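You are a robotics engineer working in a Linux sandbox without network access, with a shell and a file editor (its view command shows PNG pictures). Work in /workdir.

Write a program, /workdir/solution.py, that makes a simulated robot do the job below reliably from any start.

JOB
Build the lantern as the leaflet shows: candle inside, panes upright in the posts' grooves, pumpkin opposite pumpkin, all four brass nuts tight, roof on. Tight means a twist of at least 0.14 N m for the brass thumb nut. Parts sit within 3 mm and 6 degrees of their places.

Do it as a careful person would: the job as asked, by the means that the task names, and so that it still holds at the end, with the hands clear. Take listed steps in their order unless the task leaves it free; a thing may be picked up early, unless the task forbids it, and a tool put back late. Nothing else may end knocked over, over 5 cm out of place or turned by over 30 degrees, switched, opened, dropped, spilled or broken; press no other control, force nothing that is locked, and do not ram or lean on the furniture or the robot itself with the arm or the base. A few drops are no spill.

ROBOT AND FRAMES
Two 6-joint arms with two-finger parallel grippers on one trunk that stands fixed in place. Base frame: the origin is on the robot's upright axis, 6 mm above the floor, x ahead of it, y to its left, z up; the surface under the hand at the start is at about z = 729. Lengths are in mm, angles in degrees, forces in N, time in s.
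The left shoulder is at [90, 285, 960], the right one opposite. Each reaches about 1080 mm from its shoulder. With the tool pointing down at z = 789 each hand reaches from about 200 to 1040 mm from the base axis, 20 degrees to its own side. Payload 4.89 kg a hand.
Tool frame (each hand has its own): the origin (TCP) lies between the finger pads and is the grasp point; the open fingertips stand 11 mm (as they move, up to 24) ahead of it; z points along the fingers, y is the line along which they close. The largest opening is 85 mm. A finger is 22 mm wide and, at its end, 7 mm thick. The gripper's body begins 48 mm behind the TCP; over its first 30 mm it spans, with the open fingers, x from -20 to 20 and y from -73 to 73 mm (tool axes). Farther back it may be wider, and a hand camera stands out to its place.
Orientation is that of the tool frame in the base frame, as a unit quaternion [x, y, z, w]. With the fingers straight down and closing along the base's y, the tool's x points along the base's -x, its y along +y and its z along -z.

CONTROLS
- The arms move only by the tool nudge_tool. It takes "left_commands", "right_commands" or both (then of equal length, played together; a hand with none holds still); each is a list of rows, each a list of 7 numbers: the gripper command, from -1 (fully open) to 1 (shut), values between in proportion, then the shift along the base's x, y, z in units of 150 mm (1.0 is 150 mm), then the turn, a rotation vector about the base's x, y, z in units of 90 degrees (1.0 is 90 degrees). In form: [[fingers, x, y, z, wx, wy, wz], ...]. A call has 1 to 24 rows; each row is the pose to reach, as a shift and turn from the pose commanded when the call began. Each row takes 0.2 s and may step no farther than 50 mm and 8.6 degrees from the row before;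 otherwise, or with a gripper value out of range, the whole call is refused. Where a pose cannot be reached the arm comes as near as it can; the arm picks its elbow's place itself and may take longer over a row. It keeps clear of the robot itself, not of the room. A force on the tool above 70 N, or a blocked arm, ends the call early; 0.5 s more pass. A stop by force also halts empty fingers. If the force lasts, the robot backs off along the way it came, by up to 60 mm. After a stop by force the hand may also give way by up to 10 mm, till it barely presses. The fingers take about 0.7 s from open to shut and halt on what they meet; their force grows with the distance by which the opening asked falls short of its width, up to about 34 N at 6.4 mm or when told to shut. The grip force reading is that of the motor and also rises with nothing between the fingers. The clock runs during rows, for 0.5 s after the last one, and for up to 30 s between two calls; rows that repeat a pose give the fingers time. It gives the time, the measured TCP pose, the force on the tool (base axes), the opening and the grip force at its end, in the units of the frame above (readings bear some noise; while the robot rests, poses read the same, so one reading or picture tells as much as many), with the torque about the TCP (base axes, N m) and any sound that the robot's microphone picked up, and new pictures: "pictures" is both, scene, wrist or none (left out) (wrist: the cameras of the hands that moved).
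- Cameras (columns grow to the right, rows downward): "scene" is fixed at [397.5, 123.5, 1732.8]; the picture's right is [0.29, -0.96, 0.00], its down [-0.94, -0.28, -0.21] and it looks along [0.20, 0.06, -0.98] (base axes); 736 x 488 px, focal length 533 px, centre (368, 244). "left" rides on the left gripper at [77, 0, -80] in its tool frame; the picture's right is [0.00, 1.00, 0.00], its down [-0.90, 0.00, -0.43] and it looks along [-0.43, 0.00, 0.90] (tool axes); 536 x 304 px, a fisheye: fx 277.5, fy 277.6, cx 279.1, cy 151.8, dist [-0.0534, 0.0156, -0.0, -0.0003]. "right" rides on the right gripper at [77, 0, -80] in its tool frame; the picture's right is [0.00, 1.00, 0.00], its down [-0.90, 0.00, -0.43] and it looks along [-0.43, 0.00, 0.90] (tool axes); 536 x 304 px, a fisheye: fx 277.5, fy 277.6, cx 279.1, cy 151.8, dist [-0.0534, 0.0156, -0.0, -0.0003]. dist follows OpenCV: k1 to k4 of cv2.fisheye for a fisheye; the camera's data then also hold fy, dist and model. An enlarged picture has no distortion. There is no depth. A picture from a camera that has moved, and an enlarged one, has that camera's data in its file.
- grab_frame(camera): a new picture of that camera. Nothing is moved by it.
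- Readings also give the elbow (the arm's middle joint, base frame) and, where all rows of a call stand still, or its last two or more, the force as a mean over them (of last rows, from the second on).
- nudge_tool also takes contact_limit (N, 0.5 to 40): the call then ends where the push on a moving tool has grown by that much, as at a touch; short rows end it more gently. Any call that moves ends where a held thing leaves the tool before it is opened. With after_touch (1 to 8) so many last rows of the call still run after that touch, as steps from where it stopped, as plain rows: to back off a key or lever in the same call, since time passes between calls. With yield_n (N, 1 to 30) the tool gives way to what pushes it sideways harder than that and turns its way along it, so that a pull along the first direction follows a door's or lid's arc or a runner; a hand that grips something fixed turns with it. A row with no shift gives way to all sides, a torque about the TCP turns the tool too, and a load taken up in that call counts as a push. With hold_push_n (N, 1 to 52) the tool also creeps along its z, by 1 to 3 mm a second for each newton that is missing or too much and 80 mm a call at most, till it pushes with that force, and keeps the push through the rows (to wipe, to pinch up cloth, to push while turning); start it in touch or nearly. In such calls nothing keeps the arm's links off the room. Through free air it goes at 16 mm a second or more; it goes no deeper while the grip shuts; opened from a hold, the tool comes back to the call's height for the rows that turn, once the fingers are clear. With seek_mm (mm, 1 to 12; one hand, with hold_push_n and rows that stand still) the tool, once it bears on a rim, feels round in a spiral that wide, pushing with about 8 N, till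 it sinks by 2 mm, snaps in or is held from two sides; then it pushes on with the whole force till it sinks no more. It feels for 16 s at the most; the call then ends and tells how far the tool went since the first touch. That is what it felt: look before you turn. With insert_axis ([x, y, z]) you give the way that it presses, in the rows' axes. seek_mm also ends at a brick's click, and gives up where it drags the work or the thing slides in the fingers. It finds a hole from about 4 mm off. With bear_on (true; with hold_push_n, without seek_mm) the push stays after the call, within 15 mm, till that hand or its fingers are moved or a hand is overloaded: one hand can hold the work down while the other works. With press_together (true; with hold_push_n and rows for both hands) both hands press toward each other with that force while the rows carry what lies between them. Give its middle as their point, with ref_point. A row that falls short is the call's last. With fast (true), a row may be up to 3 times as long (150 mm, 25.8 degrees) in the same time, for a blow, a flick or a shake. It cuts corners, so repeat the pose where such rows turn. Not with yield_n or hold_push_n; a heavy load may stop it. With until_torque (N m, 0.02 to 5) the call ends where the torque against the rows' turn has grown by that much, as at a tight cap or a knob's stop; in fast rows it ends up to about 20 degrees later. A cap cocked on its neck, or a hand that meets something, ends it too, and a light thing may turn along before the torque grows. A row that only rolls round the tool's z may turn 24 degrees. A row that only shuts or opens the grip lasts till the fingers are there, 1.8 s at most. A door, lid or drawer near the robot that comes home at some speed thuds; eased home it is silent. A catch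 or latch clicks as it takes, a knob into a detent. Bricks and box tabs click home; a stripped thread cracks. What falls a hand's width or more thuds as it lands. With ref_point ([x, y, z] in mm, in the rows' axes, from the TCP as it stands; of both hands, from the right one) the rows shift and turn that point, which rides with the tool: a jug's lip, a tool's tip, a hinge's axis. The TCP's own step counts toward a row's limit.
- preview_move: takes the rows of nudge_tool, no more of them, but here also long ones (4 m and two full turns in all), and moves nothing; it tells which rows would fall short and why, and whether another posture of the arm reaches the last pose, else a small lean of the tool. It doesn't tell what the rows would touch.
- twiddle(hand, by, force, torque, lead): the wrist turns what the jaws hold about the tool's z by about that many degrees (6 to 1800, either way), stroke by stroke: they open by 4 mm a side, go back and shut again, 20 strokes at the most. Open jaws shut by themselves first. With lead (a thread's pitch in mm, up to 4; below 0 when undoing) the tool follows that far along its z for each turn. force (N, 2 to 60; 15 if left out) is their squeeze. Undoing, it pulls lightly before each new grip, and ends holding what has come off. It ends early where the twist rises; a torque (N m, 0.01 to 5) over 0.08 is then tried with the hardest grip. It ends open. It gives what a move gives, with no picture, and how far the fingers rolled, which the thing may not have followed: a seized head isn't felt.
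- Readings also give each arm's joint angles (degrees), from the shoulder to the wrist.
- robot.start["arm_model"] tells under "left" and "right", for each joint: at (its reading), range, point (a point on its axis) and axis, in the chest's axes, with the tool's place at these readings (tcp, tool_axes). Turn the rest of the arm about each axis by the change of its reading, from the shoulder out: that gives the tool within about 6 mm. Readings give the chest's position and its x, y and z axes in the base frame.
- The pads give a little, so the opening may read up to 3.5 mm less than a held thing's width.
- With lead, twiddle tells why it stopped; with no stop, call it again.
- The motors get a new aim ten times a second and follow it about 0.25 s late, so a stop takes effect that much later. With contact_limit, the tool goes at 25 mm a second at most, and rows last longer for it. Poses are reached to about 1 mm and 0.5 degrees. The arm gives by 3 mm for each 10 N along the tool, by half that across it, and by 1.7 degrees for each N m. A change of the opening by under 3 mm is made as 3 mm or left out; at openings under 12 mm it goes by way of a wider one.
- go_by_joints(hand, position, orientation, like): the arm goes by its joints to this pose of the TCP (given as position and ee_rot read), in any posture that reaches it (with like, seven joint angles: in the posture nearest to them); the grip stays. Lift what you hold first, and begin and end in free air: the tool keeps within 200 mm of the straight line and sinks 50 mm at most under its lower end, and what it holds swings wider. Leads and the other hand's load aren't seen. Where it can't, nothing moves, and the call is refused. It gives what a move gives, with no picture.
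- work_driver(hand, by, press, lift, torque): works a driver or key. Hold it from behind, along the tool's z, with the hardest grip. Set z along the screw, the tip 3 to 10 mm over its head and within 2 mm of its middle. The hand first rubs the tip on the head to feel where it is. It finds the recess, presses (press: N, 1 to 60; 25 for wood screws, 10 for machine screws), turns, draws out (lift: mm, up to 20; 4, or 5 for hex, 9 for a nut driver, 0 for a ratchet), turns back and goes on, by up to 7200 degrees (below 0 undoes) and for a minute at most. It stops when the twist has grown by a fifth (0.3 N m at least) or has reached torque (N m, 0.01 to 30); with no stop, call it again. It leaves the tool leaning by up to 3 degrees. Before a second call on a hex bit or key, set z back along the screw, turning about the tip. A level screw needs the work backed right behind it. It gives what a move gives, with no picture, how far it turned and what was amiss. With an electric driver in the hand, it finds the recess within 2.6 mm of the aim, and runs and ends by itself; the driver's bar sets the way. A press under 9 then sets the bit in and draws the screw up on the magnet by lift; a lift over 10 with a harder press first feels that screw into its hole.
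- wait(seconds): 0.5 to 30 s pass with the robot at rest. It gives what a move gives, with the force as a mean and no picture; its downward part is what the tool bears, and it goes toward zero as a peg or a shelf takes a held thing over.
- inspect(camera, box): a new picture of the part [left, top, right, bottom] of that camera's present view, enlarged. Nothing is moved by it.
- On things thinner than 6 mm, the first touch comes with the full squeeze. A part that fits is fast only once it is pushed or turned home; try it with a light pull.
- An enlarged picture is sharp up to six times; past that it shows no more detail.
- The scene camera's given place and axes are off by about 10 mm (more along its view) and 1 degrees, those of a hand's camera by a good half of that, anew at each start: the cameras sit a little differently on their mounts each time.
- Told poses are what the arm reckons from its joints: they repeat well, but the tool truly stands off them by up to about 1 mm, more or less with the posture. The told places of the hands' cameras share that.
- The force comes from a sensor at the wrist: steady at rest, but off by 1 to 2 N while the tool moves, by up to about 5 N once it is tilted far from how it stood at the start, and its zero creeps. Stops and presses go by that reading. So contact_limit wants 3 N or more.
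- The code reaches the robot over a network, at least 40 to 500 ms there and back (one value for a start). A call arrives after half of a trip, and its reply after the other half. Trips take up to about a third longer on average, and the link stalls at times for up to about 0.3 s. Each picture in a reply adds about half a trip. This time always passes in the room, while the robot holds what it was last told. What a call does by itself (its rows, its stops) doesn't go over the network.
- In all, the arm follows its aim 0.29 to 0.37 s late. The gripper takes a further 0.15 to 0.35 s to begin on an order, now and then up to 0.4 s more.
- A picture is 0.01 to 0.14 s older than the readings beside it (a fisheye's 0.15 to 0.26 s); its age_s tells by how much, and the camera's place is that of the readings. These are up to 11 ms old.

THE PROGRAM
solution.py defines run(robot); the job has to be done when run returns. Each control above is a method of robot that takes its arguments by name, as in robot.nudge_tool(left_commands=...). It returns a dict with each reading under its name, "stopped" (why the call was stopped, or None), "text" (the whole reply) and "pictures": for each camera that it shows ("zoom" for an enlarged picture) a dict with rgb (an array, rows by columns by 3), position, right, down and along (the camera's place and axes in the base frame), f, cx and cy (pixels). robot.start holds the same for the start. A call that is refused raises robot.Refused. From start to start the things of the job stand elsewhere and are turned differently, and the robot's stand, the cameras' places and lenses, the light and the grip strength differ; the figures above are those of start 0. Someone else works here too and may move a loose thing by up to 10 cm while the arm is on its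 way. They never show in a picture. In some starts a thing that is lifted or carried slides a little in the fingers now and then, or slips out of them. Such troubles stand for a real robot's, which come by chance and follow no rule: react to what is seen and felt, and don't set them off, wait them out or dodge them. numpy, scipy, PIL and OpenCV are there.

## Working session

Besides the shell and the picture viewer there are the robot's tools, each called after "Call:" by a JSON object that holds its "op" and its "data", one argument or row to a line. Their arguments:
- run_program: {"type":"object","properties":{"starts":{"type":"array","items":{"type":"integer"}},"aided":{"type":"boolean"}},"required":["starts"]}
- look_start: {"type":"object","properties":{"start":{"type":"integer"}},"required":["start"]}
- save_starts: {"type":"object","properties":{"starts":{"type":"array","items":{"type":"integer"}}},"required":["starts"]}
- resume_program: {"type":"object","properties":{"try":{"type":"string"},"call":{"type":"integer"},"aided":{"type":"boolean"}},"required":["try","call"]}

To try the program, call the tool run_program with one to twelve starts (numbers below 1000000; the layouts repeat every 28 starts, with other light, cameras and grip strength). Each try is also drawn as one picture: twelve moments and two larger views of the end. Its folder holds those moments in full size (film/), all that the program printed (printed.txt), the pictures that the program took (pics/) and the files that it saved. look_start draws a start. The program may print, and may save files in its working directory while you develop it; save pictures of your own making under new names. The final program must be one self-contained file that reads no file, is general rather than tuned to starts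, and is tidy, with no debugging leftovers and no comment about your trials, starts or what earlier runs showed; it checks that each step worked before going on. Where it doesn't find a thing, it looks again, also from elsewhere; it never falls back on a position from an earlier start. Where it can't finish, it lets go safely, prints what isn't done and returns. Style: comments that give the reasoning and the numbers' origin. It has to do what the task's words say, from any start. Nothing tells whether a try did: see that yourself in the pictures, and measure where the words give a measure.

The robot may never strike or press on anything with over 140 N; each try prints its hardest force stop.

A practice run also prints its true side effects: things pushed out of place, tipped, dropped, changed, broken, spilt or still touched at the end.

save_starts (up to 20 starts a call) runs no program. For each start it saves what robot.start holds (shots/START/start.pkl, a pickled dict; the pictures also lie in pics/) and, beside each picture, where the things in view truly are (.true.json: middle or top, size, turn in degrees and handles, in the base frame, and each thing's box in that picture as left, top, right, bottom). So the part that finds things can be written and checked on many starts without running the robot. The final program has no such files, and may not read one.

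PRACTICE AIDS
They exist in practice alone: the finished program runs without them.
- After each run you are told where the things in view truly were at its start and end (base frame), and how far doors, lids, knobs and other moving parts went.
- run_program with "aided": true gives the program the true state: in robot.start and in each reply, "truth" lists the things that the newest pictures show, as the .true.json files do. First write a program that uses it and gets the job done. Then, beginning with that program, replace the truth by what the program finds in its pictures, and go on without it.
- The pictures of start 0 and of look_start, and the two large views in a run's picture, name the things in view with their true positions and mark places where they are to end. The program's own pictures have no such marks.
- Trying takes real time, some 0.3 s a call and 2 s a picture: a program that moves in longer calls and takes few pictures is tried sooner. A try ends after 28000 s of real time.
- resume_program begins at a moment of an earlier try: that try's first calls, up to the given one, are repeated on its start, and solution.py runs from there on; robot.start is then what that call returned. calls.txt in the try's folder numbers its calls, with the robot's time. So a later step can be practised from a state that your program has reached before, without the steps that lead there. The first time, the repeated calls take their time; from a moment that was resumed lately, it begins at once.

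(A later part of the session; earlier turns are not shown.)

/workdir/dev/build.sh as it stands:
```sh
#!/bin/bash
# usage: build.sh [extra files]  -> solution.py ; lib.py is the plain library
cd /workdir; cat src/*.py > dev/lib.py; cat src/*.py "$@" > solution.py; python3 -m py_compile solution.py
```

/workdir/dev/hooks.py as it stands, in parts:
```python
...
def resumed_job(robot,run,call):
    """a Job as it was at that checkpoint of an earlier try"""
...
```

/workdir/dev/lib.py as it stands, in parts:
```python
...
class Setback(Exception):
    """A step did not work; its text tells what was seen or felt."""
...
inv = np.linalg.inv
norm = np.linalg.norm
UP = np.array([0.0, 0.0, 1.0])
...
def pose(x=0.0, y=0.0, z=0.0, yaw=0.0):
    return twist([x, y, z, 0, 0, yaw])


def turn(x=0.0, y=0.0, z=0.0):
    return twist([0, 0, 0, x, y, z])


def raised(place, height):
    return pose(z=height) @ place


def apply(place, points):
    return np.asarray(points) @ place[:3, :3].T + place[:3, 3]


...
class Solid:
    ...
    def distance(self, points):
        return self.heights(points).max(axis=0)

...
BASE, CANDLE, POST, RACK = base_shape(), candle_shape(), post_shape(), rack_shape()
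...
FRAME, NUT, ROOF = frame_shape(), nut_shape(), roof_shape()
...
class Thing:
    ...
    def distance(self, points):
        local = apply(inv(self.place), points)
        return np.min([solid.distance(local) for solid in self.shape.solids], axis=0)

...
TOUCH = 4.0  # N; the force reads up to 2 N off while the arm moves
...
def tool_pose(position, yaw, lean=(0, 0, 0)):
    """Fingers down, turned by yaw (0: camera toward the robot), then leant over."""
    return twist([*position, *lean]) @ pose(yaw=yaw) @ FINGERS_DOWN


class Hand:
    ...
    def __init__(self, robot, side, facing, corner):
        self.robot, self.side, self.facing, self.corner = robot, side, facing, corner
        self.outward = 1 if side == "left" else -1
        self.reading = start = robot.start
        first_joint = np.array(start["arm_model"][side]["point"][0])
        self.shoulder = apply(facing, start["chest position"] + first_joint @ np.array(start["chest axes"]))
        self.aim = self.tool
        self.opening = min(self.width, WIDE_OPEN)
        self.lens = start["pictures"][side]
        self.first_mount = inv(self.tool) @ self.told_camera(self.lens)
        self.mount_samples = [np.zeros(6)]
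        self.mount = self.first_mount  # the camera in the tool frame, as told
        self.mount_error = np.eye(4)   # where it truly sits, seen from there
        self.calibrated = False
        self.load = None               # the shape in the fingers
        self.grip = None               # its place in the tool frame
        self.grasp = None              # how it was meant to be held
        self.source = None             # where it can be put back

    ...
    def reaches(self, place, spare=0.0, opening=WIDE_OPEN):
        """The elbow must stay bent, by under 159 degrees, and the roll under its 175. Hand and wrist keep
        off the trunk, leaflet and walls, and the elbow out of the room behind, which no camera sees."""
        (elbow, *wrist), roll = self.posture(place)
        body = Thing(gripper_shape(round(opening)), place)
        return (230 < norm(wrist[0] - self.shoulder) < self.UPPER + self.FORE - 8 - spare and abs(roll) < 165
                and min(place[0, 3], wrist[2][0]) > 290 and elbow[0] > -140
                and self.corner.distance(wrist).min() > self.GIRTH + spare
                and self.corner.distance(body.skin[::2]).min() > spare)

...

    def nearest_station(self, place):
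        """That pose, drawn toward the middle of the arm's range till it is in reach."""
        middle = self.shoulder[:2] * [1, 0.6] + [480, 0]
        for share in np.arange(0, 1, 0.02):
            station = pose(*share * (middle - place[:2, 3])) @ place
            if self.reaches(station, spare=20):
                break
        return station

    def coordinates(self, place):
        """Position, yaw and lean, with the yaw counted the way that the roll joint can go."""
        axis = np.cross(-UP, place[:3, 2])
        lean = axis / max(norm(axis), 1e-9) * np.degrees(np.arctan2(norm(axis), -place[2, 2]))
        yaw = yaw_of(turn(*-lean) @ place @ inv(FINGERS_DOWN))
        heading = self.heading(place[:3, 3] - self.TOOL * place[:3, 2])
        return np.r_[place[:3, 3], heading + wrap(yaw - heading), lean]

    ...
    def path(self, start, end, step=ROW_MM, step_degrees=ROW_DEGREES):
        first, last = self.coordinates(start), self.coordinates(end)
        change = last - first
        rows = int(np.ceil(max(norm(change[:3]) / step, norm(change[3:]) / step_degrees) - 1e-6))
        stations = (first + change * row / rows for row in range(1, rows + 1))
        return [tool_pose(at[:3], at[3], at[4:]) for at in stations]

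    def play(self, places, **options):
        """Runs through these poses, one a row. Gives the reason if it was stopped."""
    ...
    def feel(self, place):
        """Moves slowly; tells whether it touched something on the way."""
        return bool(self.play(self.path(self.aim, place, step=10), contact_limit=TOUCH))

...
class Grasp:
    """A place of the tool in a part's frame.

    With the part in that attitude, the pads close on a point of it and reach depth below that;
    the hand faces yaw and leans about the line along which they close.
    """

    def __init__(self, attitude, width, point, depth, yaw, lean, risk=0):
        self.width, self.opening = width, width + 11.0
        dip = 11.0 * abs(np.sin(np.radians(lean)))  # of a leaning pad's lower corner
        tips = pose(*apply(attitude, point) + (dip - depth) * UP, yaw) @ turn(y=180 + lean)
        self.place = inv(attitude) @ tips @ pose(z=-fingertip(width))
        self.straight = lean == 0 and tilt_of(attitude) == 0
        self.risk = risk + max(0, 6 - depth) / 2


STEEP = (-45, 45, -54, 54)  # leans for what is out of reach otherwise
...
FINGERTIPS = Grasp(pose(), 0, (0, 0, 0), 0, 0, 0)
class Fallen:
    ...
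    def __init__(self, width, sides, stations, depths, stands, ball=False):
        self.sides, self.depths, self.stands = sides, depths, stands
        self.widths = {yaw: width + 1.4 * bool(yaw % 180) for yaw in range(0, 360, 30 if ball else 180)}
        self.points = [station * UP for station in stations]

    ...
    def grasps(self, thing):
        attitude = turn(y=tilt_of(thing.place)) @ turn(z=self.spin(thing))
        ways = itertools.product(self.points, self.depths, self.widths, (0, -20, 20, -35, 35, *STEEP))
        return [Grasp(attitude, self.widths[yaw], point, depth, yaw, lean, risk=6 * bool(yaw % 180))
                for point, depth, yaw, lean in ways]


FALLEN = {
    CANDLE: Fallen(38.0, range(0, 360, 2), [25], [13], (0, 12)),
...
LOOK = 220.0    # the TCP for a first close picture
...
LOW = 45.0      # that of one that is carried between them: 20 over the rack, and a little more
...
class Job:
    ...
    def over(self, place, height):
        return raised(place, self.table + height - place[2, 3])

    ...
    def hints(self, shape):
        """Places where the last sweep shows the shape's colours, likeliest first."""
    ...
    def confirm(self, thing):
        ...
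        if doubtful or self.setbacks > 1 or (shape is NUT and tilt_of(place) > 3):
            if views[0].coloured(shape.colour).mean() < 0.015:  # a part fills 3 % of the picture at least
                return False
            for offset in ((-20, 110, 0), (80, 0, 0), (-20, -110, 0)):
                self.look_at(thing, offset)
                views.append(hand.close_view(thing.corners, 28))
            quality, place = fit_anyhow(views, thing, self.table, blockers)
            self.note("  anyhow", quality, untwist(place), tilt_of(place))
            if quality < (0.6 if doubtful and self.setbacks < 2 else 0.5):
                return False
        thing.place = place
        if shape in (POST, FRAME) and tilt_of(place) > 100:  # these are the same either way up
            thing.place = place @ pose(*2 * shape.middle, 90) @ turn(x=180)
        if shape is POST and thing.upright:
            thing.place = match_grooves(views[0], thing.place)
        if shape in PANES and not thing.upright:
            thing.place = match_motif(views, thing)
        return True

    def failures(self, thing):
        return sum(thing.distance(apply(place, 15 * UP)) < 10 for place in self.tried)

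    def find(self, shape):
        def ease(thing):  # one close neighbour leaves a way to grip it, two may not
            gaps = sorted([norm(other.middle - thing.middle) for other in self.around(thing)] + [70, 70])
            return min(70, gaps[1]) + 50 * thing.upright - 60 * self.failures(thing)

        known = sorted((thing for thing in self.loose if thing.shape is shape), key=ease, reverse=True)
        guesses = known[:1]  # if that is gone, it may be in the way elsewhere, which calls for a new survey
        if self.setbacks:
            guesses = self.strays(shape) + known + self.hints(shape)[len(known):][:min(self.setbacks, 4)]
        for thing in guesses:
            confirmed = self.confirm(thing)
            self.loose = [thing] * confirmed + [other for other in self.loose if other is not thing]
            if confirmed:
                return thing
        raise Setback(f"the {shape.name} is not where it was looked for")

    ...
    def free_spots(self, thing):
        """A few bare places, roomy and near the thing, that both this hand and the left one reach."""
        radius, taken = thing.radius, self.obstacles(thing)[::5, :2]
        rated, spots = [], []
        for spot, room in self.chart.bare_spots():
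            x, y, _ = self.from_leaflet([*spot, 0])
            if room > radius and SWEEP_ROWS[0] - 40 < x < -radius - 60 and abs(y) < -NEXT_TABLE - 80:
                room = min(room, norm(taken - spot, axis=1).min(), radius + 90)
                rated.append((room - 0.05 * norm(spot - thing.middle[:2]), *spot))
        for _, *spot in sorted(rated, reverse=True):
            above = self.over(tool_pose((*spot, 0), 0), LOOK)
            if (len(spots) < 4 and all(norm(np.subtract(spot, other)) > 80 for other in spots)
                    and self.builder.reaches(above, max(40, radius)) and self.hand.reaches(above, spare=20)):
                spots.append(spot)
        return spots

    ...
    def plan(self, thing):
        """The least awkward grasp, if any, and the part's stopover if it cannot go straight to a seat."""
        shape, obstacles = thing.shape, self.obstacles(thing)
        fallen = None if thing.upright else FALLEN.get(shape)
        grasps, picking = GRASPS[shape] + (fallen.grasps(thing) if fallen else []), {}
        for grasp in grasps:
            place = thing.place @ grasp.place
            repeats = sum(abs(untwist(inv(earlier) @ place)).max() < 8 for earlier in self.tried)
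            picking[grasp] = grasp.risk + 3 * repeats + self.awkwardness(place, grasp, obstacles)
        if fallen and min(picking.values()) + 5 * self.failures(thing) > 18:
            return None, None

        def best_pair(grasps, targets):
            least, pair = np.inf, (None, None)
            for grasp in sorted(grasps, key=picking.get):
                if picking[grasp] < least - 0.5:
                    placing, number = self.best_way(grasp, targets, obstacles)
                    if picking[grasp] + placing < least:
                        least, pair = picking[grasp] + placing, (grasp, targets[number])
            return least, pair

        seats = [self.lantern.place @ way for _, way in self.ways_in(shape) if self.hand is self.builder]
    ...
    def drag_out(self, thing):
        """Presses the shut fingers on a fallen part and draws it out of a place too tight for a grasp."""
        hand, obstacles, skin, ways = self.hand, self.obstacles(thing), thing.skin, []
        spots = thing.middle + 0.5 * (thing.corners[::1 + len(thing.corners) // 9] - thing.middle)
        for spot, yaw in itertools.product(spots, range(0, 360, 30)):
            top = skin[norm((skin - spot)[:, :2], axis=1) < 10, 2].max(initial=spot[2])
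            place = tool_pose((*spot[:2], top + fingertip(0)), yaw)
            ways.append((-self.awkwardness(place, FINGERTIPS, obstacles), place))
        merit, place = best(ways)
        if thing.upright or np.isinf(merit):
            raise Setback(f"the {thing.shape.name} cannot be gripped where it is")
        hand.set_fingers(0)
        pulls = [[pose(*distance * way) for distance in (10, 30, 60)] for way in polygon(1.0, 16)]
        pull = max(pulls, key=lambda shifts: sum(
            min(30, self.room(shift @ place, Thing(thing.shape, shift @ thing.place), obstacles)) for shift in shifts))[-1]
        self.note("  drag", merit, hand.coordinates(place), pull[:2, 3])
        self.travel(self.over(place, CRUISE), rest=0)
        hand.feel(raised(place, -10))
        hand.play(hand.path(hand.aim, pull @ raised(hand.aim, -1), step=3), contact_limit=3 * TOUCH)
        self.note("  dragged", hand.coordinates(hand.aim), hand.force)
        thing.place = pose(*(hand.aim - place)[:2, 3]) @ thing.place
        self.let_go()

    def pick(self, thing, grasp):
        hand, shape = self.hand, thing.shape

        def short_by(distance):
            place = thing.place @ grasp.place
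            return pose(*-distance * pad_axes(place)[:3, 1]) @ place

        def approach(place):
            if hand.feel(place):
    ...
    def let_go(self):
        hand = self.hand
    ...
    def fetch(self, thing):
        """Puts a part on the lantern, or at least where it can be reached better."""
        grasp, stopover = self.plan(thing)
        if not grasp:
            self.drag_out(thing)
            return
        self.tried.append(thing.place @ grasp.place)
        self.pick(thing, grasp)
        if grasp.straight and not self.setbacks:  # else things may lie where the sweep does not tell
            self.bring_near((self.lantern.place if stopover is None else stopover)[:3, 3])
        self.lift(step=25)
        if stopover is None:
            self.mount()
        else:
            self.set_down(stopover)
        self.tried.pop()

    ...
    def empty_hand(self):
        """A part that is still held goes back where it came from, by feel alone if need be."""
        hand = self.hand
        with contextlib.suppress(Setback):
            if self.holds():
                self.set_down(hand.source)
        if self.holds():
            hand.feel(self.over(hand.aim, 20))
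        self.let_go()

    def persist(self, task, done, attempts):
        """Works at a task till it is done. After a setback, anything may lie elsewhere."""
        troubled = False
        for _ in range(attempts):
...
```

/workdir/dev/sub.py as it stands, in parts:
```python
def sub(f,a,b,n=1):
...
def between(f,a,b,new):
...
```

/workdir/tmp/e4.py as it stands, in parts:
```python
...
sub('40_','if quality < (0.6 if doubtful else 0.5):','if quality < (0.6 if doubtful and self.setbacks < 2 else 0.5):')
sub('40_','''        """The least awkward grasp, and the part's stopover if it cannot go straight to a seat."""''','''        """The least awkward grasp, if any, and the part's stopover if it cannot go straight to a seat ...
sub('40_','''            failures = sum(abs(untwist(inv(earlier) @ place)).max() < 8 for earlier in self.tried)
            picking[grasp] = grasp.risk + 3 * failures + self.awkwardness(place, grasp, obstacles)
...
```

```bash
cd /workdir && cat dev/hooks.py tmp/induce4.py tmp/full.py tmp/quick.py; cat dev/sub.py; cat tmp/dr.py; wc -l dev/rec.py tmp/keepout.py
```

```text
np.set_printoptions(precision=2,suppress=True,linewidth=200,formatter={'float':lambda x:f'{x:.2f}'})
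SHAPES={s.name:s for s in (BASE,POST,PUMPKIN,LEAF,CANDLE,FRAME,ROOF,NUT,RACK)}
import builtins as _b
_notes=open('notes.txt','w'); _short=[]
def _note(self,*a):
    _b.print(self.robot.n,*[f'{x:.2f}' if isinstance(x,(float,np.floating)) else x for x in a],file=_notes,flush=True)
Job.note=_note
def print(*a):
    _b.print('!!',*a,file=_notes,flush=True); _b.print(*[str(x)[:150] for x in a])
def _checkpoint(job):
    if not job.loose: return
    st=dict(table=job.table,corner=job.corner.place,loose=[(t.shape.name,t.place) for t in job.loose],lantern=job.lantern.place,built=[(s.name,p) for s,p in job.built],
        seats={s.name:v for s,v in job.open_seats.items()},hand=job.hand.side,
        hands={h.side:{k:v for k,v in h.__dict__.items() if k not in('robot','load','corner','grasp')} for h in(job.left,job.right)},
        views=[(dict(v.picture,rgb=cv2.imencode('.png',v.picture['rgb'])[1]),v.hand.side) for v in job.chart.views] if getattr(job,'_saved',None) is not job.chart else job._savedn)
    if isinstance(st['views'],list): job._saved,job._savedn=job.chart,job.robot.n
    for h in st['hands'].values(): h.pop('lens'); h['reading']={k:v for k,v in h['reading'].items() if k!='pictures'}
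    with open('states.pkl','ab') as f: _pickle.dump((job.robot.n,st),f)
    job.note('checkpoint')
Job.checkpoint=_checkpoint
def resumed_job(robot,run,call):
    """a Job as it was at that checkpoint of an earlier try"""
    robot.start=_pickle.load(open(f'/workdir/runs/{run}/log.pkl','rb'))[3]
    for p in robot.start['pictures'].values(): p['rgb']=cv2.imdecode(p['rgb'],1)
    job=Job(Rec(robot)); S={}
    with open(f'/workdir/runs/{run}/states.pkl','rb') as f:
        while f.peek(1): n,s=_pickle.load(f); S[n]=s
    st=S[call]; job.table=st['table']; job.loose=[Thing(SHAPES[n],p) for n,p in st['loose']]; job.built=[(SHAPES[n],p) for n,p in st['built']]
    job.lantern=Thing(Shape('lantern',period=90),st['lantern'])
    job.built=[(BASE,pose())]+[b for b in job.built if b[0] is not BASE]
    for part in job.built: job.lantern.shape.include(*part)
    job.open_seats={SHAPES[n]:v for n,v in st['seats'].items()}; job.hand=getattr(job,st['hand'])
    for side,d in st['hands'].items(): getattr(job,side).__dict__.update(d)
    V=st['views'] if isinstance(st['views'],list) else S[st['views']]['views']
    V=[View(dict(p,rgb=cv2.imdecode(p['rgb'],1)),getattr(job,side)) for p,side in V]
    for v in V: v.opening=85
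    job.chart=TableMap(V,job.table); job.find_leaflet(); job.rack=[t for t in job.loose if t.shape is RACK][0]
    return job
_recognise=recognise
def recognise(view,thing,*a,**k):
    q,p=_recognise(view,thing,*a,**k)
    with open('fits.pkl','ab') as f: _pickle.dump((view.hand.robot.n,thing.shape.name,thing.place,p,q,view.hand.mount_error),f)
    return q,p
def print(*a):
    _b.print('!!',*a,file=_notes,flush=True)
    if not str(a[0]).startswith('Setback'): _b.print(*a)
_mount,_persist,_find=Job.mount,Job.persist,Job.find
DROPS={(POST,4),(POST,3),(POST,2),(POST,1),(NUT,4),(NUT,3),(NUT,2),(NUT,1)}
def mount(job):
    hand=job.hand; shape=hand.load; seen=job.__dict__.setdefault('_dropped',set()); key=(shape,len(job.open_seats[shape]))
    if key not in DROPS-seen: return _mount(job)
    seen.add(key); rng=np.random.default_rng(int(abs(hand.source[1,3])*100))
    for _ in range(50):
        p=apply(job.lantern.place@turn(z=90*rng.integers(4)),[rng.uniform(66,90),rng.uniform(-50,50),0])
        if job.rack.distance([*p[:2],job.table+10])>(12 if shape is POST else -15): break
    job.carry(pose(*p,yaw_of(hand.aim@hand.grip))@turn(*rng.normal(0,4,2)))
    hand.set_fingers(40); hand.set_fingers(0); job.note('DROP',0.,155.); raise Setback('dropped')
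class GiveUp(Exception): pass
def find(job,shape):
    if job.setbacks>7: raise GiveUp
    fallen=[t for t in job.loose if t.shape is shape and norm((t.middle-job.lantern.middle)[:2])<160]
    return _find(job,shape)
def persist(job,task,done,n):
    try: _persist(job,task,done,n+12)
    except GiveUp: job.setbacks=0; job.note('GAVE UP')
    return True
Job.mount,Job.persist,Job.find=mount,persist,find
def run(robot):
    Job(Rec(robot)).build()
_screw,_check=Job.screw_down,Job.check
def screw_down(job):
    hand=job.hand; nut=(hand.tool@hand.grip)[:3,3]
    hand.go(*[pose(*nut,-angle)@pose(*-nut)@hand.aim for angle in (20,40,60)]); return 1
def check(job,shape,seat):
    return _check(job,shape,raised(seat,4.6) if shape is NUT else seat)
Job.screw_down,Job.check=screw_down,check
def sub(f,a,b,n=1):
    import glob
    f=glob.glob(f'/workdir/src/*{f}*')[0] if '/' not in f else f
    s=open(f).read(); assert a in s,(f,a); open(f,'w').write(s.replace(a,b,n))
def between(f,a,b,new):
    import glob
    f=glob.glob(f'/workdir/src/*{f}*')[0] if '/' not in f else f
    s=open(f).read(); i=s.index(a); j=s.index(b,i+1) if b else len(s); open(f,'w').write(s[:i]+new+s[j:])
import sys,re
for s in sys.argv[2:]:
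    print('\n==',s,end=''); on=False
    for l in open(f'/workdir/runs/{int(sys.argv[1]):03d}_start{s}/notes.txt'):
        w=l.replace('[',' ').replace(']',' ').split()
        if len(w)<2: continue
        if w[1]=='DROP': print('\n*',w[0],end=' '); on=True
        if not on: continue
        if w[1].endswith('?') and float(w[3])>.3: print(f'{w[0]}:{w[1][0]}{w[2][1:]}t{float(w[-1]):.0f}',end=' ')
        elif w[1]=='anyhow' and float(w[2])>0: print(f'a{w[2][1:]}t{float(w[-1]):.0f}',end=' ')
        elif w[1]=='cost': print(f'c{float(w[2]):.0f}',end=' ')
        elif w[1]=='drag': print(f'DRAG{float(w[2]):.0f}',end=' ')
        elif w[1]=='sits': print('SITS',end=' ')
        elif w[1]=='GAVE': print('GAVEUP',end=' ')
        elif w[0]=='!!' and 'dropped' not in l: print('!'+('nf' if 'looked for' in l else ' '.join(w[3:7])),end=' ')
  19 dev/rec.py
  11 tmp/keepout.py
  30 total
```

```bash
cd /workdir && cp -r src tmp/src_035 && cat > tmp/e.py <<'EOF'
from sub import *
# 1 thresholds
sub('40_','''            if quality < (0.6 if doubtful and self.setbacks < 2 else 0.5):
                return False
        thing.place = place
''','''            if quality < (0.6 if doubtful and (self.setbacks < 2 or shape is not NUT) else 0.5):  # brass glints
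                return False
        thing.place = place
        if self.lantern.distance([thing.middle, *thing.skin]).min() < -5:  # that is one of the built parts
            return False
''')
sub('40_','''self.hints(shape)[len(known):][:min(self.setbacks, 4)]
        for thing in guesses:
''','''self.hints(shape)[len(known):][:min(self.setbacks, 4)]
        for thing in sorted(guesses, key=lambda guess: self.failures(guess) // 2):
''')
# 2 drag
sub('40_','''        """The least awkward grasp, if any, and the part's stopover if it cannot go straight to a seat."""''',
'''        """The least awkward grasp, and the part's stopover if it cannot go straight to a seat.
        Where there is no room for a grasp, only the fingertips get at it."""''')
sub('40_','''            return None, None

        def best_pair(grasps, targets):
            least, pair = np.inf, (None, None)''','''            return FINGERTIPS, None

        def best_pair(grasps, targets):
            least, pair = np.inf, (FINGERTIPS, None)''')
between('40_','        hand.play(hand.path(hand.aim, pull @ raised(hand.aim, -1)','    def pick(','''        pressing = raised(hand.aim, -2.5)  # 8 N
        hand.play([pressing, pressing])
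        hand.play(hand.path(pressing, pull @ pressing, step=3), contact_limit=3 * TOUCH)
        self.note("  dragged", hand.coordinates(hand.aim), hand.force)

''')
sub('40_','''        if thing.upright or np.isinf(merit):
            raise Setback(f"the {thing.shape.name} cannot be gripped where it is")
''','''        if np.isinf(merit):
            return
''')
sub('40_','''        if not grasp:
            self.drag_out(thing)
            return
        self.tried.append(thing.place @ grasp.place)
''','''        self.tried.append(thing.place @ grasp.place)
        if grasp is FINGERTIPS:
            if not thing.upright:
                self.drag_out(thing)
            raise Setback(f"the {thing.shape.name} could not be gripped where it was")
''')
# 3 ball grasps
sub('35_','''    the hand faces yaw and leans about the line along which they close.
    """

    def __init__(self, attitude, width, point, depth, yaw, lean, risk=0):''','''    the hand faces yaw, stands so far aside, and leans about the line along which they close.
    """

    def __init__(self, attitude, width, point, depth, yaw, lean, aside=0, risk=0):''')
sub('35_','''(dip - depth) * UP, yaw) @ turn(y=180 + lean)''','''(dip - depth) * UP, yaw) @ pose(x=aside) @ turn(y=180 + lean)''')
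sub('35_','''        self.straight = lean == 0''','''        self.cover = -apply(inv(tips) @ attitude, point)[2]  # how far the fingertips reach past the point
        self.straight = lean == 0''')
between('35_','        self.sides, self.depths, self.stands = sides','        self.points = [station','''        self.width, self.sides, self.depths, self.stands, self.ball = width, sides, depths, stands, ball
''')
between('35_','        ways = itertools.product(self.points, self.depths, self.widths','FALLEN = {','''        leans = (0, -20, 20, -35, 35, *STEEP)
        across = [Grasp(attitude, self.width, *way) for way in itertools.product(self.points, self.depths, (0, 180), leans)]
        askew = [Grasp(attitude, self.width + 1.4, self.points[0], self.depths[0], *way, risk=6)
                 for way in itertools.product(range(0, 360 * self.ball, 30), leans, (-9, -3, 3, 9))]
        return across + [grasp for grasp in askew if grasp.cover > 2.5]  # else it squirts out


''')
# 4 stopovers
sub('40_','''            above = self.over(tool_pose((*spot, 0), 0), LOOK)
            if (len(spots) < 4 and all(norm(np.subtract(spot, other)) > 80 for other in spots)
                    and self.builder.reaches(above, max(40, radius)) and self.hand.reaches(above, spare=20)):
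''','''            above = [tool_pose((*spot, self.table + height), 0) for height in (LOW, LOOK)]
            if (len(spots) < 4 and all(norm(np.subtract(spot, other)) > 80 for other in spots)
                    and all(self.builder.reaches(place, max(40, radius)) and self.hand.reaches(place, 20) for place in above)):
''')
sub('30_','''        return (230 < norm(wrist[0] - self.shoulder)''','''        return (230 + spare < norm(wrist[0] - self.shoulder)''')
# 5 other arm
sub('30_','''        first_joint = np.array(start["arm_model"][side]["point"][0])
        self.shoulder = apply(facing, start["chest position"] + first_joint @ np.array(start["chest axes"]))
''','''        first_joints = np.array(start["arm_model"][side]["point"][0]) * [(1, 1, 1), (1, -1, 1)]
        self.shoulder, self.other_shoulder = apply(facing, start["chest position"] + first_joints @ start["chest axes"])
''')
sub('30_','''and elbow[0] > -140
''','''and elbow[0] > -140
                and norm((wrist[1] - self.other_shoulder)[:2]) > 335
''')
sub('30_','''        off the trunk, leaflet and walls,''','''        off the trunk, other arm, leaflet and walls,''')
sub('30_','''    def nearest_station(self, place):
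        """That pose, drawn toward the middle of the arm's range till it is in reach."""''','''    def nearest_station(self, place, least=0.0):
        """That pose, drawn toward the middle of the arm's range, by that share at least, till it is in reach."""''')
sub('30_','np.arange(0, 1, 0.02)','np.arange(least, 1, 0.02)')
sub('40_','''            hand.feel(self.over(hand.aim, 20))
        self.let_go()
''','''            hand.feel(self.over(hand.aim, 20))
        try:
            self.let_go()
        except Setback:  # the way straight up is barred
            hand.feel(hand.nearest_station(self.over(hand.aim, LOOK), least=0.2))
''')
EOF
PYTHONPATH=dev python3 tmp/e.py && dev/build.sh && cat dev/case.py && cat tmp/keepout.py && grep -n "drag\|checkpoint\|!!" runs/034_start91/notes.txt | head -60
```

```text
"""offline access to a job's state at a checkpoint"""
import sys; sys.path.insert(0,'/workdir/dev'); sys.path.insert(0,'/workdir/tmp')
from util import *
from lq import states
from show import SH
def job_at(run,start,call):
    S=states(run,start); st=S[max(k for k in S if k<=call)]
    s0=pickle.load(open(f'/workdir/runs/{run:03d}_start{start}/log.pkl','rb'))[3]
    for p in s0['pictures'].values(): p['rgb']=cv2.imdecode(p['rgb'],1)
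    job=Job(Fake(s0)); job.note=lambda *a:None
    job.table=st['table']; job.corner.place=st['corner']; job.loose=[Thing(SH[n],p) for n,p in st['loose']]; job.built=[(SH[n],p) for n,p in st['built']]
    job.lantern=Thing(Shape('lantern',period=90),st['lantern'])
    job.built=[(BASE,pose())]+[b for b in job.built if b[0] is not BASE]
    for part in job.built: job.lantern.shape.include(*part)
    job.open_seats={SH[n]:v for n,v in st['seats'].items()}; job.hand=getattr(job,st['hand'])
    for side,d in st['hands'].items(): getattr(job,side).__dict__.update(d)
    V=st['views'] if isinstance(st['views'],list) else S[st['views']]['views']
    V=[View(dict(p,rgb=cv2.imdecode(p['rgb'],1)),getattr(job,side)) for p,side in V]
    for v in V: v.opening=85; v.load=None
    job.chart=TableMap(V,job.table); job.rack=next((t for t in job.loose if t.shape is RACK),None)
    return job
def views_of(job,run,start,calls):
    out={}; calls=set(calls); w={'left':85,'right':85}
    with open(f'/workdir/runs/{run:03d}_start{start}/log.pkl','rb') as f:
        while f.peek(1) and len(out)<len(calls):
            n,name,kw,r,_=pickle.load(f)
            if 'left_width' in r: w={s:r[s+'_width'] for s in w}
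            if n in calls:
                p=list(r['pictures'].values())[0]; v=View(dict(p,rgb=cv2.imdecode(p['rgb'],1)),getattr(job,kw['camera'])); v.opening=round(w[kw['camera']]); v.load=None; v.n=n
                t=r.get('truth') or []; v.truth=t['things'] if isinstance(t,dict) else t; out[n]=v
    return [out[n] for n in sorted(out)]
def run(robot):
    import re
    job=Job(Rec(robot)); job.use(job.left); h=job.left; job.travel(tool_pose((520,0,950),0))
    out=[]
    for z in (760,820,900,1020):
        line=[]
        for y in range(-400,501,75):
            xs=list(range(450,215,-10))
            rows=[[-1,*((np.array([x,y,z])-h.aim[:3,3])/150).tolist(),0,0,0] for x in xs]
            t=robot.preview_move(left_commands=rows)['text']; out.append((z,y,t))
    _pickle.dump(out,open('prev.pkl','wb'))
5:77 checkpoint
18:98 checkpoint
25:!! Setback: dropped.
26:137 checkpoint
41:167 checkpoint
48:!! Setback: dropped.
49:205 checkpoint
52:208   drag -2.25 [796.73 226.23 784.88 30.00 0.00 -0.00 0.00] [22.96 -55.43]
53:211   dragged [819.69 170.79 784.10 30.00 0.00 -0.00 0.00] [-1.10 2.10 4.30]
54:213 checkpoint
58:222   drag -18.81 [801.51 214.48 784.85 0.00 0.00 -0.00 0.00] [-22.96 55.43]
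59:225   dragged [778.55 269.91 783.90 0.00 0.00 -0.00 0.00] [-0.10 -0.60 -0.30]
60:227 checkpoint
63:230   drag -3.69 [799.50 222.88 784.93 -30.00 -0.00 -0.00 0.00] [-42.43 -42.43]
64:233   dragged [757.07 180.45 783.90 -30.00 -0.00 -0.00 0.00] [0.80 0.90 2.50]
65:235 checkpoint
70:!! Setback: the post cannot be gripped where it is.
71:274 checkpoint
81:296 checkpoint
99:341 checkpoint
106:!! Setback: dropped.
107:380 checkpoint
117:407 checkpoint
131:431 checkpoint
139:448 checkpoint
146:!! Setback: dropped.
147:487 checkpoint
159:521 checkpoint
174:551 checkpoint
187:572 checkpoint
200:595 checkpoint
213:618 checkpoint
227:645 checkpoint
233:!! Setback: the left hand did not arrive: stopped in row 7 (left hand): the held thing left the tool; the commanded pose is now the measured one.
234:682 checkpoint
244:708 checkpoint
261:745 checkpoint
268:!! Setback: dropped.
269:785 checkpoint
279:812 checkpoint
292:837 checkpoint
299:!! Setback: dropped.
300:877 checkpoint
310:900 checkpoint
323:921 checkpoint
330:!! Setback: dropped.
331:961 checkpoint
344:985 checkpoint
352:1002 checkpoint
359:!! Setback: dropped.
360:1042 checkpoint
369:1059 checkpoint
383:1085 checkpoint
390:!! Setback: the left hand did not arrive: stopped in row 7 (left hand): the held thing left the tool; the commanded pose is now the measured one.
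391:1127 checkpoint
408:!! The lantern is built.
```

```bash
cd /workdir && grep -n "checkpoint\|!!\|cost" runs/033_start108/notes.txt | tail -32 | head -14; cat > tmp/res.py <<'EOF'
def run(robot):
    job=resumed_job(robot,'034_start91',205); job.setbacks=1
    shape=POST; seats=job.open_seats[shape]; n=len(seats)
    job.persist(lambda: job.fetch(job.find(shape)), lambda: len(seats)<n, 6)
EOF
dev/build.sh dev/rec.py dev/hooks.py tmp/res.py
```

```text
300:!! Setback: the nut is not where it was looked for.
301:883 checkpoint
305:891   cost 17.50 [1220.87 425.43 756.11 159.45 -7.40 -18.59 0.00] [988.91 276.69 755.65 0.00 0.00 -18.14 0.00]
308:!! Setback: the right hand did not arrive: stopped in row 23 (right hand): the held thing left the tool; the commanded pose is now the measured one.
309:932 checkpoint
313:940   cost 63.15 [1084.79 362.25 755.10 -12.34 7.68 34.15 -0.00] [1070.24 252.03 758.01 -0.00 0.00 -16.83 0.00]
314:!! Setback: the hand touched something on its way to the nut.
315:968 checkpoint
319:976   cost 65.97 [1084.79 362.08 755.21 -12.53 7.78 34.13 -0.00] [1006.66 265.03 757.99 -0.00 0.00 -17.07 0.00]
320:!! Setback: the hand touched something on its way to the nut.
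321:1010 checkpoint
332:!! Setback: the nut is not where it was looked for.
333:1069 checkpoint
337:1077   cost 65.64 [1084.90 362.13 755.00 167.52 7.80 34.12 -0.00] [1102.28 251.94 757.98 0.00 -0.00 17.12 0.00]
```

Call:
{"op": "resume_program", "data": {
  "try": "034_start91",
  "call": 205
}}

```text
start 91: the program ran to its end; ended at 458 s after 82 calls; force stops 0; side effects: none; picture: runs/036_start91/film.png
truly, at the start (base frame, mm): lantern base middle [697.0, 231.0, 803.0], turned 127.0 degrees; grooved post middle [585.0, 447.0, 786.0], turned -110.0 degrees; grooved post middle [597.0, 528.0, 786.0], turned 31.0 degrees; grooved post middle [573.0, 396.0, 786.0], turned -109.0 degrees; grooved post middle [775.0, 546.0, 786.0], turned -176.0 degrees; pumpkin pane middle [690.0, 412.0, 790.0], turned -78.0 degrees; leaf pane middle [647.0, 403.0, 790.0], turned -78.0 degrees; pumpkin pane middle [733.0, 421.0, 790.0], turned -78.0 degrees; leaf pane middle [776.0, 430.0, 790.0], turned -78.0 degrees; battery candle middle [533.0, 207.0, 771.0], turned -125.0 degrees; lantern frame middle [637.0, 55.0, 746.0], turned -82.0 degrees; lantern roof middle [515.0, -96.0, 761.0], turned 123.0 degrees; brass thumb nut middle [417.0, 42.0, 750.0], turned -73.0 degrees; brass thumb nut middle [734.0, 100.0, 750.0], turned 112.0 degrees; brass thumb nut middle [743.0, 15.0, 750.0], turned 120.0 degrees; brass thumb nut middle [506.0, 12.0, 750.0], turned 174.0 degrees
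truly, at the end (base frame, mm): lantern base middle [697.0, 231.0, 803.0], turned 128.0 degrees; grooved post middle [808.0, 151.0, 751.0], turned 138.0 degrees; grooved post middle [811.0, 124.0, 751.0], turned 138.0 degrees; grooved post middle [640.0, 238.0, 800.0], turned -52.0 degrees; grooved post middle [704.0, 287.0, 800.0], turned -142.0 degrees; pumpkin pane middle [690.0, 412.0, 790.0], turned -78.0 degrees; leaf pane middle [647.0, 403.0, 790.0], turned -78.0 degrees; pumpkin pane middle [733.0, 421.0, 790.0], turned -78.0 degrees; leaf pane middle [776.0, 430.0, 790.0], turned -78.0 degrees; battery candle middle [696.0, 231.0, 789.0], turned -86.0 degrees; lantern frame middle [637.0, 55.0, 746.0], turned -82.0 degrees; lantern roof middle [515.0, -96.0, 761.0], turned 123.0 degrees; brass thumb nut middle [417.0, 42.0, 750.0], turned -73.0 degrees; brass thumb nut middle [734.0, 100.0, 750.0], turned 112.0 degrees; brass thumb nut middle [743.0, 15.0, 750.0], turned 120.0 degrees; brass thumb nut middle [506.0, 12.0, 750.0], turned 174.0 degrees
Setback: the post could not be gripped where it was.
```

```bash
cd /workdir && cat runs/036_start91/notes.txt | cut -c1-170 | head -30; ls runs/036_start91/film | head -20
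```

```text
0 leaflet 0.60 [840.38 247.07 740.47 0.00 0.00 6.00]
0 checkpoint
0   strays 0.98 [794.40 215.57 760.47] 0.19 [797.04 393.28 876.47]
2 post? 0.84 0.92 [755.05 173.01 750.52 -99.10 -43.75 -99.10] 90.00
3   drag -2.23 [796.68 226.09 784.90 30.00 0.00 -0.00 0.00] [22.96 -55.43]
7   dragged [819.64 170.66 782.50 30.00 0.00 -0.00 0.00] [-0.80 2.90 5.60]
!! Setback: the post could not be gripped where it was.
39 checkpoint
39   strays 0.49 [677.39 236.81 760.47] 0.34 [770.39 349.50 888.47]
41 post? 0.37 0.01 [699.49 193.97 750.47 -95.66 47.46 95.66] 90.00
47   anyhow 0.00 [677.39 236.81 715.62 0.00 0.00 0.00] 0.00
49 post? 0.19 0.00 [781.52 351.69 740.47 0.00 0.00 -11.37] 0.00
55   anyhow 0.00 [770.39 349.50 843.62 0.00 0.00 0.00] 0.00
57 post? 0.84 0.89 [573.58 397.04 740.40 -0.00 -0.00 -109.24] 0.00
63   anyhow 0.70 [573.79 396.99 741.04 -0.04 0.09 -109.27] 0.08
63   cost 0.05
66   again 0.88 [0.28 0.25 -0.20 -0.00 0.02 0.21]
69   gripped 20.10 [0.09 0.03 0.09 -0.26 0.12 0.06] [0.05 0.29 0.31]
73   load [-0.00 0.10 1.06 -0.27 -0.00 0.38] 0.63 0.80 [-0.06 1.02 -1.88 -0.68 -0.31 0.17] 20.10
73   foot 0.98 [-0.36 -0.00 0.00]
74   lantern 0.81 [0.24 0.01 -0.10]
74   guides
77   lowered [0.00 0.00] [0.05 -0.17] 0.50 [0.10 -0.17 0.21]
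81   lantern 0.77 [0.11 -0.31 -0.01]
82   sits 0.92 0.55 [0.04 0.42 -0.36 0.15 0.06 0.52] 457.80
00_0s.png
01_25s.png
02_47s.png
03_71s.png
04_98s.png
05_132s.png
06_156s.png
07_199s.png
08_253s.png
09_318s.png
10_374s.png
11_458s.png
```

```bash
cd /workdir && cat > tmp/res.py <<'EOF'
def run(robot):
    job=resumed_job(robot,'033_start108',932); job.setbacks=1
    shape=NUT; seats=job.open_seats[shape]; n=len(seats)
    job.persist(lambda: job.fetch(job.find(shape)), lambda: len(seats)<n, 6)
EOF
dev/build.sh dev/rec.py dev/hooks.py tmp/quick.py tmp/res.py
```

```text
(no output)
```

Call:
{"op": "resume_program", "data": {
  "try": "033_start108",
  "call": 932
}}

```text
start 108: the program ran to its end; ended at 2422 s after 168 calls; force stops 0; side effects: none; picture: runs/037_start108/film.png
truly, at the start (base frame, mm): lantern base middle [443.0, -1047.0, 789.0], turned -5.0 degrees; grooved post middle [691.0, -1081.0, 772.0], turned -171.0 degrees; grooved post middle [763.0, -1069.0, 772.0], turned -76.0 degrees; grooved post middle [568.0, -1217.0, 772.0], turned -157.0 degrees; grooved post middle [695.0, -1178.0, 772.0], turned 75.0 degrees; pumpkin pane middle [575.0, -1057.0, 776.0], turned 171.0 degrees; leaf pane middle [582.0, -1014.0, 776.0], turned 171.0 degrees; pumpkin pane middle [567.0, -1100.0, 776.0], turned 171.0 degrees; leaf pane middle [560.0, -1144.0, 776.0], turned 171.0 degrees; battery candle middle [236.0, -1136.0, 757.0], turned 4.0 degrees; lantern frame middle [229.0, -960.0, 732.0], turned 173.0 degrees; lantern roof middle [43.0, -913.0, 747.0], turned 165.0 degrees; brass thumb nut middle [59.0, -1186.0, 736.0], turned 69.0 degrees; brass thumb nut middle [106.0, -931.0, 736.0], turned -28.0 degrees;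 brass thumb nut middle [113.0, -1111.0, 736.0], turned 26.0 degrees; brass thumb nut middle [448.0, -1193.0, 736.0], turned -102.0 degrees
truly, at the end (base frame, mm): lantern base middle [444.0, -1046.0, 789.0], turned -6.0 degrees; grooved post middle [408.0, -1003.0, 786.0], turned -96.0 degrees; grooved post middle [479.0, -1091.0, 786.0], turned 83.0 degrees; grooved post middle [488.0, -1011.0, 786.0], turned 174.0 degrees; grooved post middle [400.0, -1082.0, 786.0], turned 84.0 degrees; pumpkin pane middle [484.0, -1050.0, 787.0], turned 84.0 degrees; leaf pane middle [440.0, -1086.0, 787.0], turned 174.0 degrees; leaf pane middle [448.0, -1007.0, 787.0], turned 174.0 degrees; battery candle middle [444.0, -1047.0, 775.0], turned -3.0 degrees; lantern frame middle [443.0, -1047.0, 836.0], turned 174.0 degrees; lantern roof middle [43.0, -913.0, 747.0], turned 165.0 degrees; brass thumb nut middle [408.0, -1003.0, 851.0], turned 56.0 degrees; brass thumb nut middle [400.0, -1082.0, 851.0], turned 52.0 degrees; brass thumb nut middle [479.0, -1090.0, 851.0], turned 4.0 degrees; brass thumb nut middle [488.0, -1011.0, 855.0], turned -89.0 degrees; pane holder middle [571.0, -1078.0, 738.0], turned 170.0 degrees
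Setback: the nut is not where it was looked for.
Setback: the right hand did not arrive: stopped in row 6 (right hand): the held thing left the tool; the commanded pose is now the measured one.
```

```bash
cd /workdir && cat runs/037_start108/notes.txt | cut -c1-190 | head -70
```

```text
0 leaflet 0.65 [1260.00 412.03 725.92 0.00 0.00 -7.00]
0 checkpoint
0   strays 0.11 [1084.39 519.84 797.92] 0.17 [1082.67 530.81 753.92]
2 nut? 0.52 0.46 [1077.92 363.97 742.45 150.54 -49.84 -77.14] 128.00
8   anyhow 0.80 [1078.10 363.81 742.16 141.65 -60.58 -73.75] 128.07
8   cost 36.22 [1068.49 354.24 755.10 77.58 19.76 -4.35 0.00] [1064.64 251.87 755.25 -0.00 -0.00 -20.00 0.00]
11   again 0.85 [-0.28 0.48 -0.07 -0.04 0.03 -0.04]
17   gripped 22.80 [-0.28 -0.52 0.61 -0.13 0.18 0.49] [-0.42 0.28 1.33]
21   load [-0.58 0.86 0.20 0.08 -0.00 0.78] 0.85 0.84 [0.10 0.61 -0.20 0.09 -0.29 0.12] 22.80
21   foot 0.69 [-0.07 -0.01 0.03]
23   lowered [0.00 0.00] [0.18 -0.49] -0.05 [0.05 0.03 -0.32]
25 checkpoint
25   strays 0.37 [1066.63 360.83 745.92] 0.17 [1082.67 530.81 753.92]
27 nut? 0.11 0.00 [1083.15 384.62 735.77 85.40 41.08 -65.42] 88.00
29 nut? 0.40 0.78 [1075.48 244.01 742.01 -101.03 92.49 49.28] 128.00
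35   anyhow 0.55 [1075.44 244.04 742.05 -66.80 127.04 61.52] 128.14
37 nut? 0.27 0.00 [960.58 -48.23 744.91 107.55 100.20 -19.24] 145.00
!! Setback: the nut is not where it was looked for.
68 checkpoint
68   strays 0.14 [1008.39 488.08 745.92] 0.16 [1081.70 534.15 745.92]
70 nut? 0.43 0.79 [1075.65 244.74 742.00 -96.52 95.93 47.08] 128.00
76   anyhow 0.53 [1075.24 244.25 742.46 -127.48 -11.25 -6.12] 127.85
76   cost 15.35 [1075.15 259.97 757.53 89.74 -20.00 -0.43 0.00] [972.16 191.41 757.22 -0.00 0.00 -17.85 0.00]
79   again 0.83 [-0.64 0.03 -0.48 0.08 -0.46 -0.37]
84   gripped 19.70 [-0.48 0.14 -0.18 -0.13 0.08 0.11] [0.34 3.15 0.63]
!! Setback: the right hand did not arrive: stopped in row 6 (right hand): the held thing left the tool; the commanded pose is now the measured one.
113 checkpoint
113   strays 0.12 [1072.47 521.17 865.92] 0.11 [1067.33 536.23 773.92]
115 nut? 0.75 0.76 [976.63 141.10 735.05 -96.51 43.53 99.94] 88.00
121   anyhow 0.64 [976.41 141.34 734.66 -82.90 86.83 130.90] 85.02
121   cost 5.39 [960.95 158.79 753.83 -47.66 -26.38 -23.02 0.00] [1035.48 247.40 757.02 -0.00 0.00 32.02 -0.00]
124   again 0.88 [-0.12 0.62 -0.13 -0.12 0.11 0.02]
128   gripped 20.10 [0.44 -0.35 -0.11 0.10 0.45 0.04] [0.36 3.51 1.50]
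132   load [-0.10 0.54 -0.06 0.38 -0.00 -0.28] 0.94 0.91 [0.01 0.09 -0.04 0.42 0.01 0.27] 20.10
132   foot 0.00 [0.00 0.00 0.00]
136   lowered [0.00 0.00] [-0.07 0.15] 0.78 [0.21 0.10 -0.19]
138 checkpoint
138   strays 0.12 [1072.47 521.17 865.92] 0.11 [1067.33 536.23 773.92]
140 nut? 0.90 0.85 [1028.27 247.32 726.05 0.00 0.00 -0.91] 0.00
146   anyhow 0.70 [1028.78 247.30 726.07 0.01 -0.00 -1.00] 0.01
146   cost 0.00
149   again 0.90 [-0.14 -0.15 0.32 0.00 0.01 0.13]
154   gripped 19.70 [0.35 -0.36 -0.48 0.16 0.33 0.06] [-0.43 1.56 1.11]
158   load [-0.33 0.40 -0.00 0.04 -0.00 0.01] 0.92 0.89 [-0.19 0.01 0.37 -0.11 -0.28 0.19] 19.70
158   foot 0.00 [0.00 0.00 0.00]
159   lantern 0.71 [-0.04 -0.18 -0.01]
159   guides [-0.89 0.11]
162   lowered [0.00 0.00] [-0.74 0.26] 0.17 [0.05 0.09 -0.11]
167   lantern 0.73 [-0.76 0.59 0.08]
168   sits 0.94 0.77 [-0.79 -0.15 0.29 0.09 0.12 -15.25] 2421.40
```

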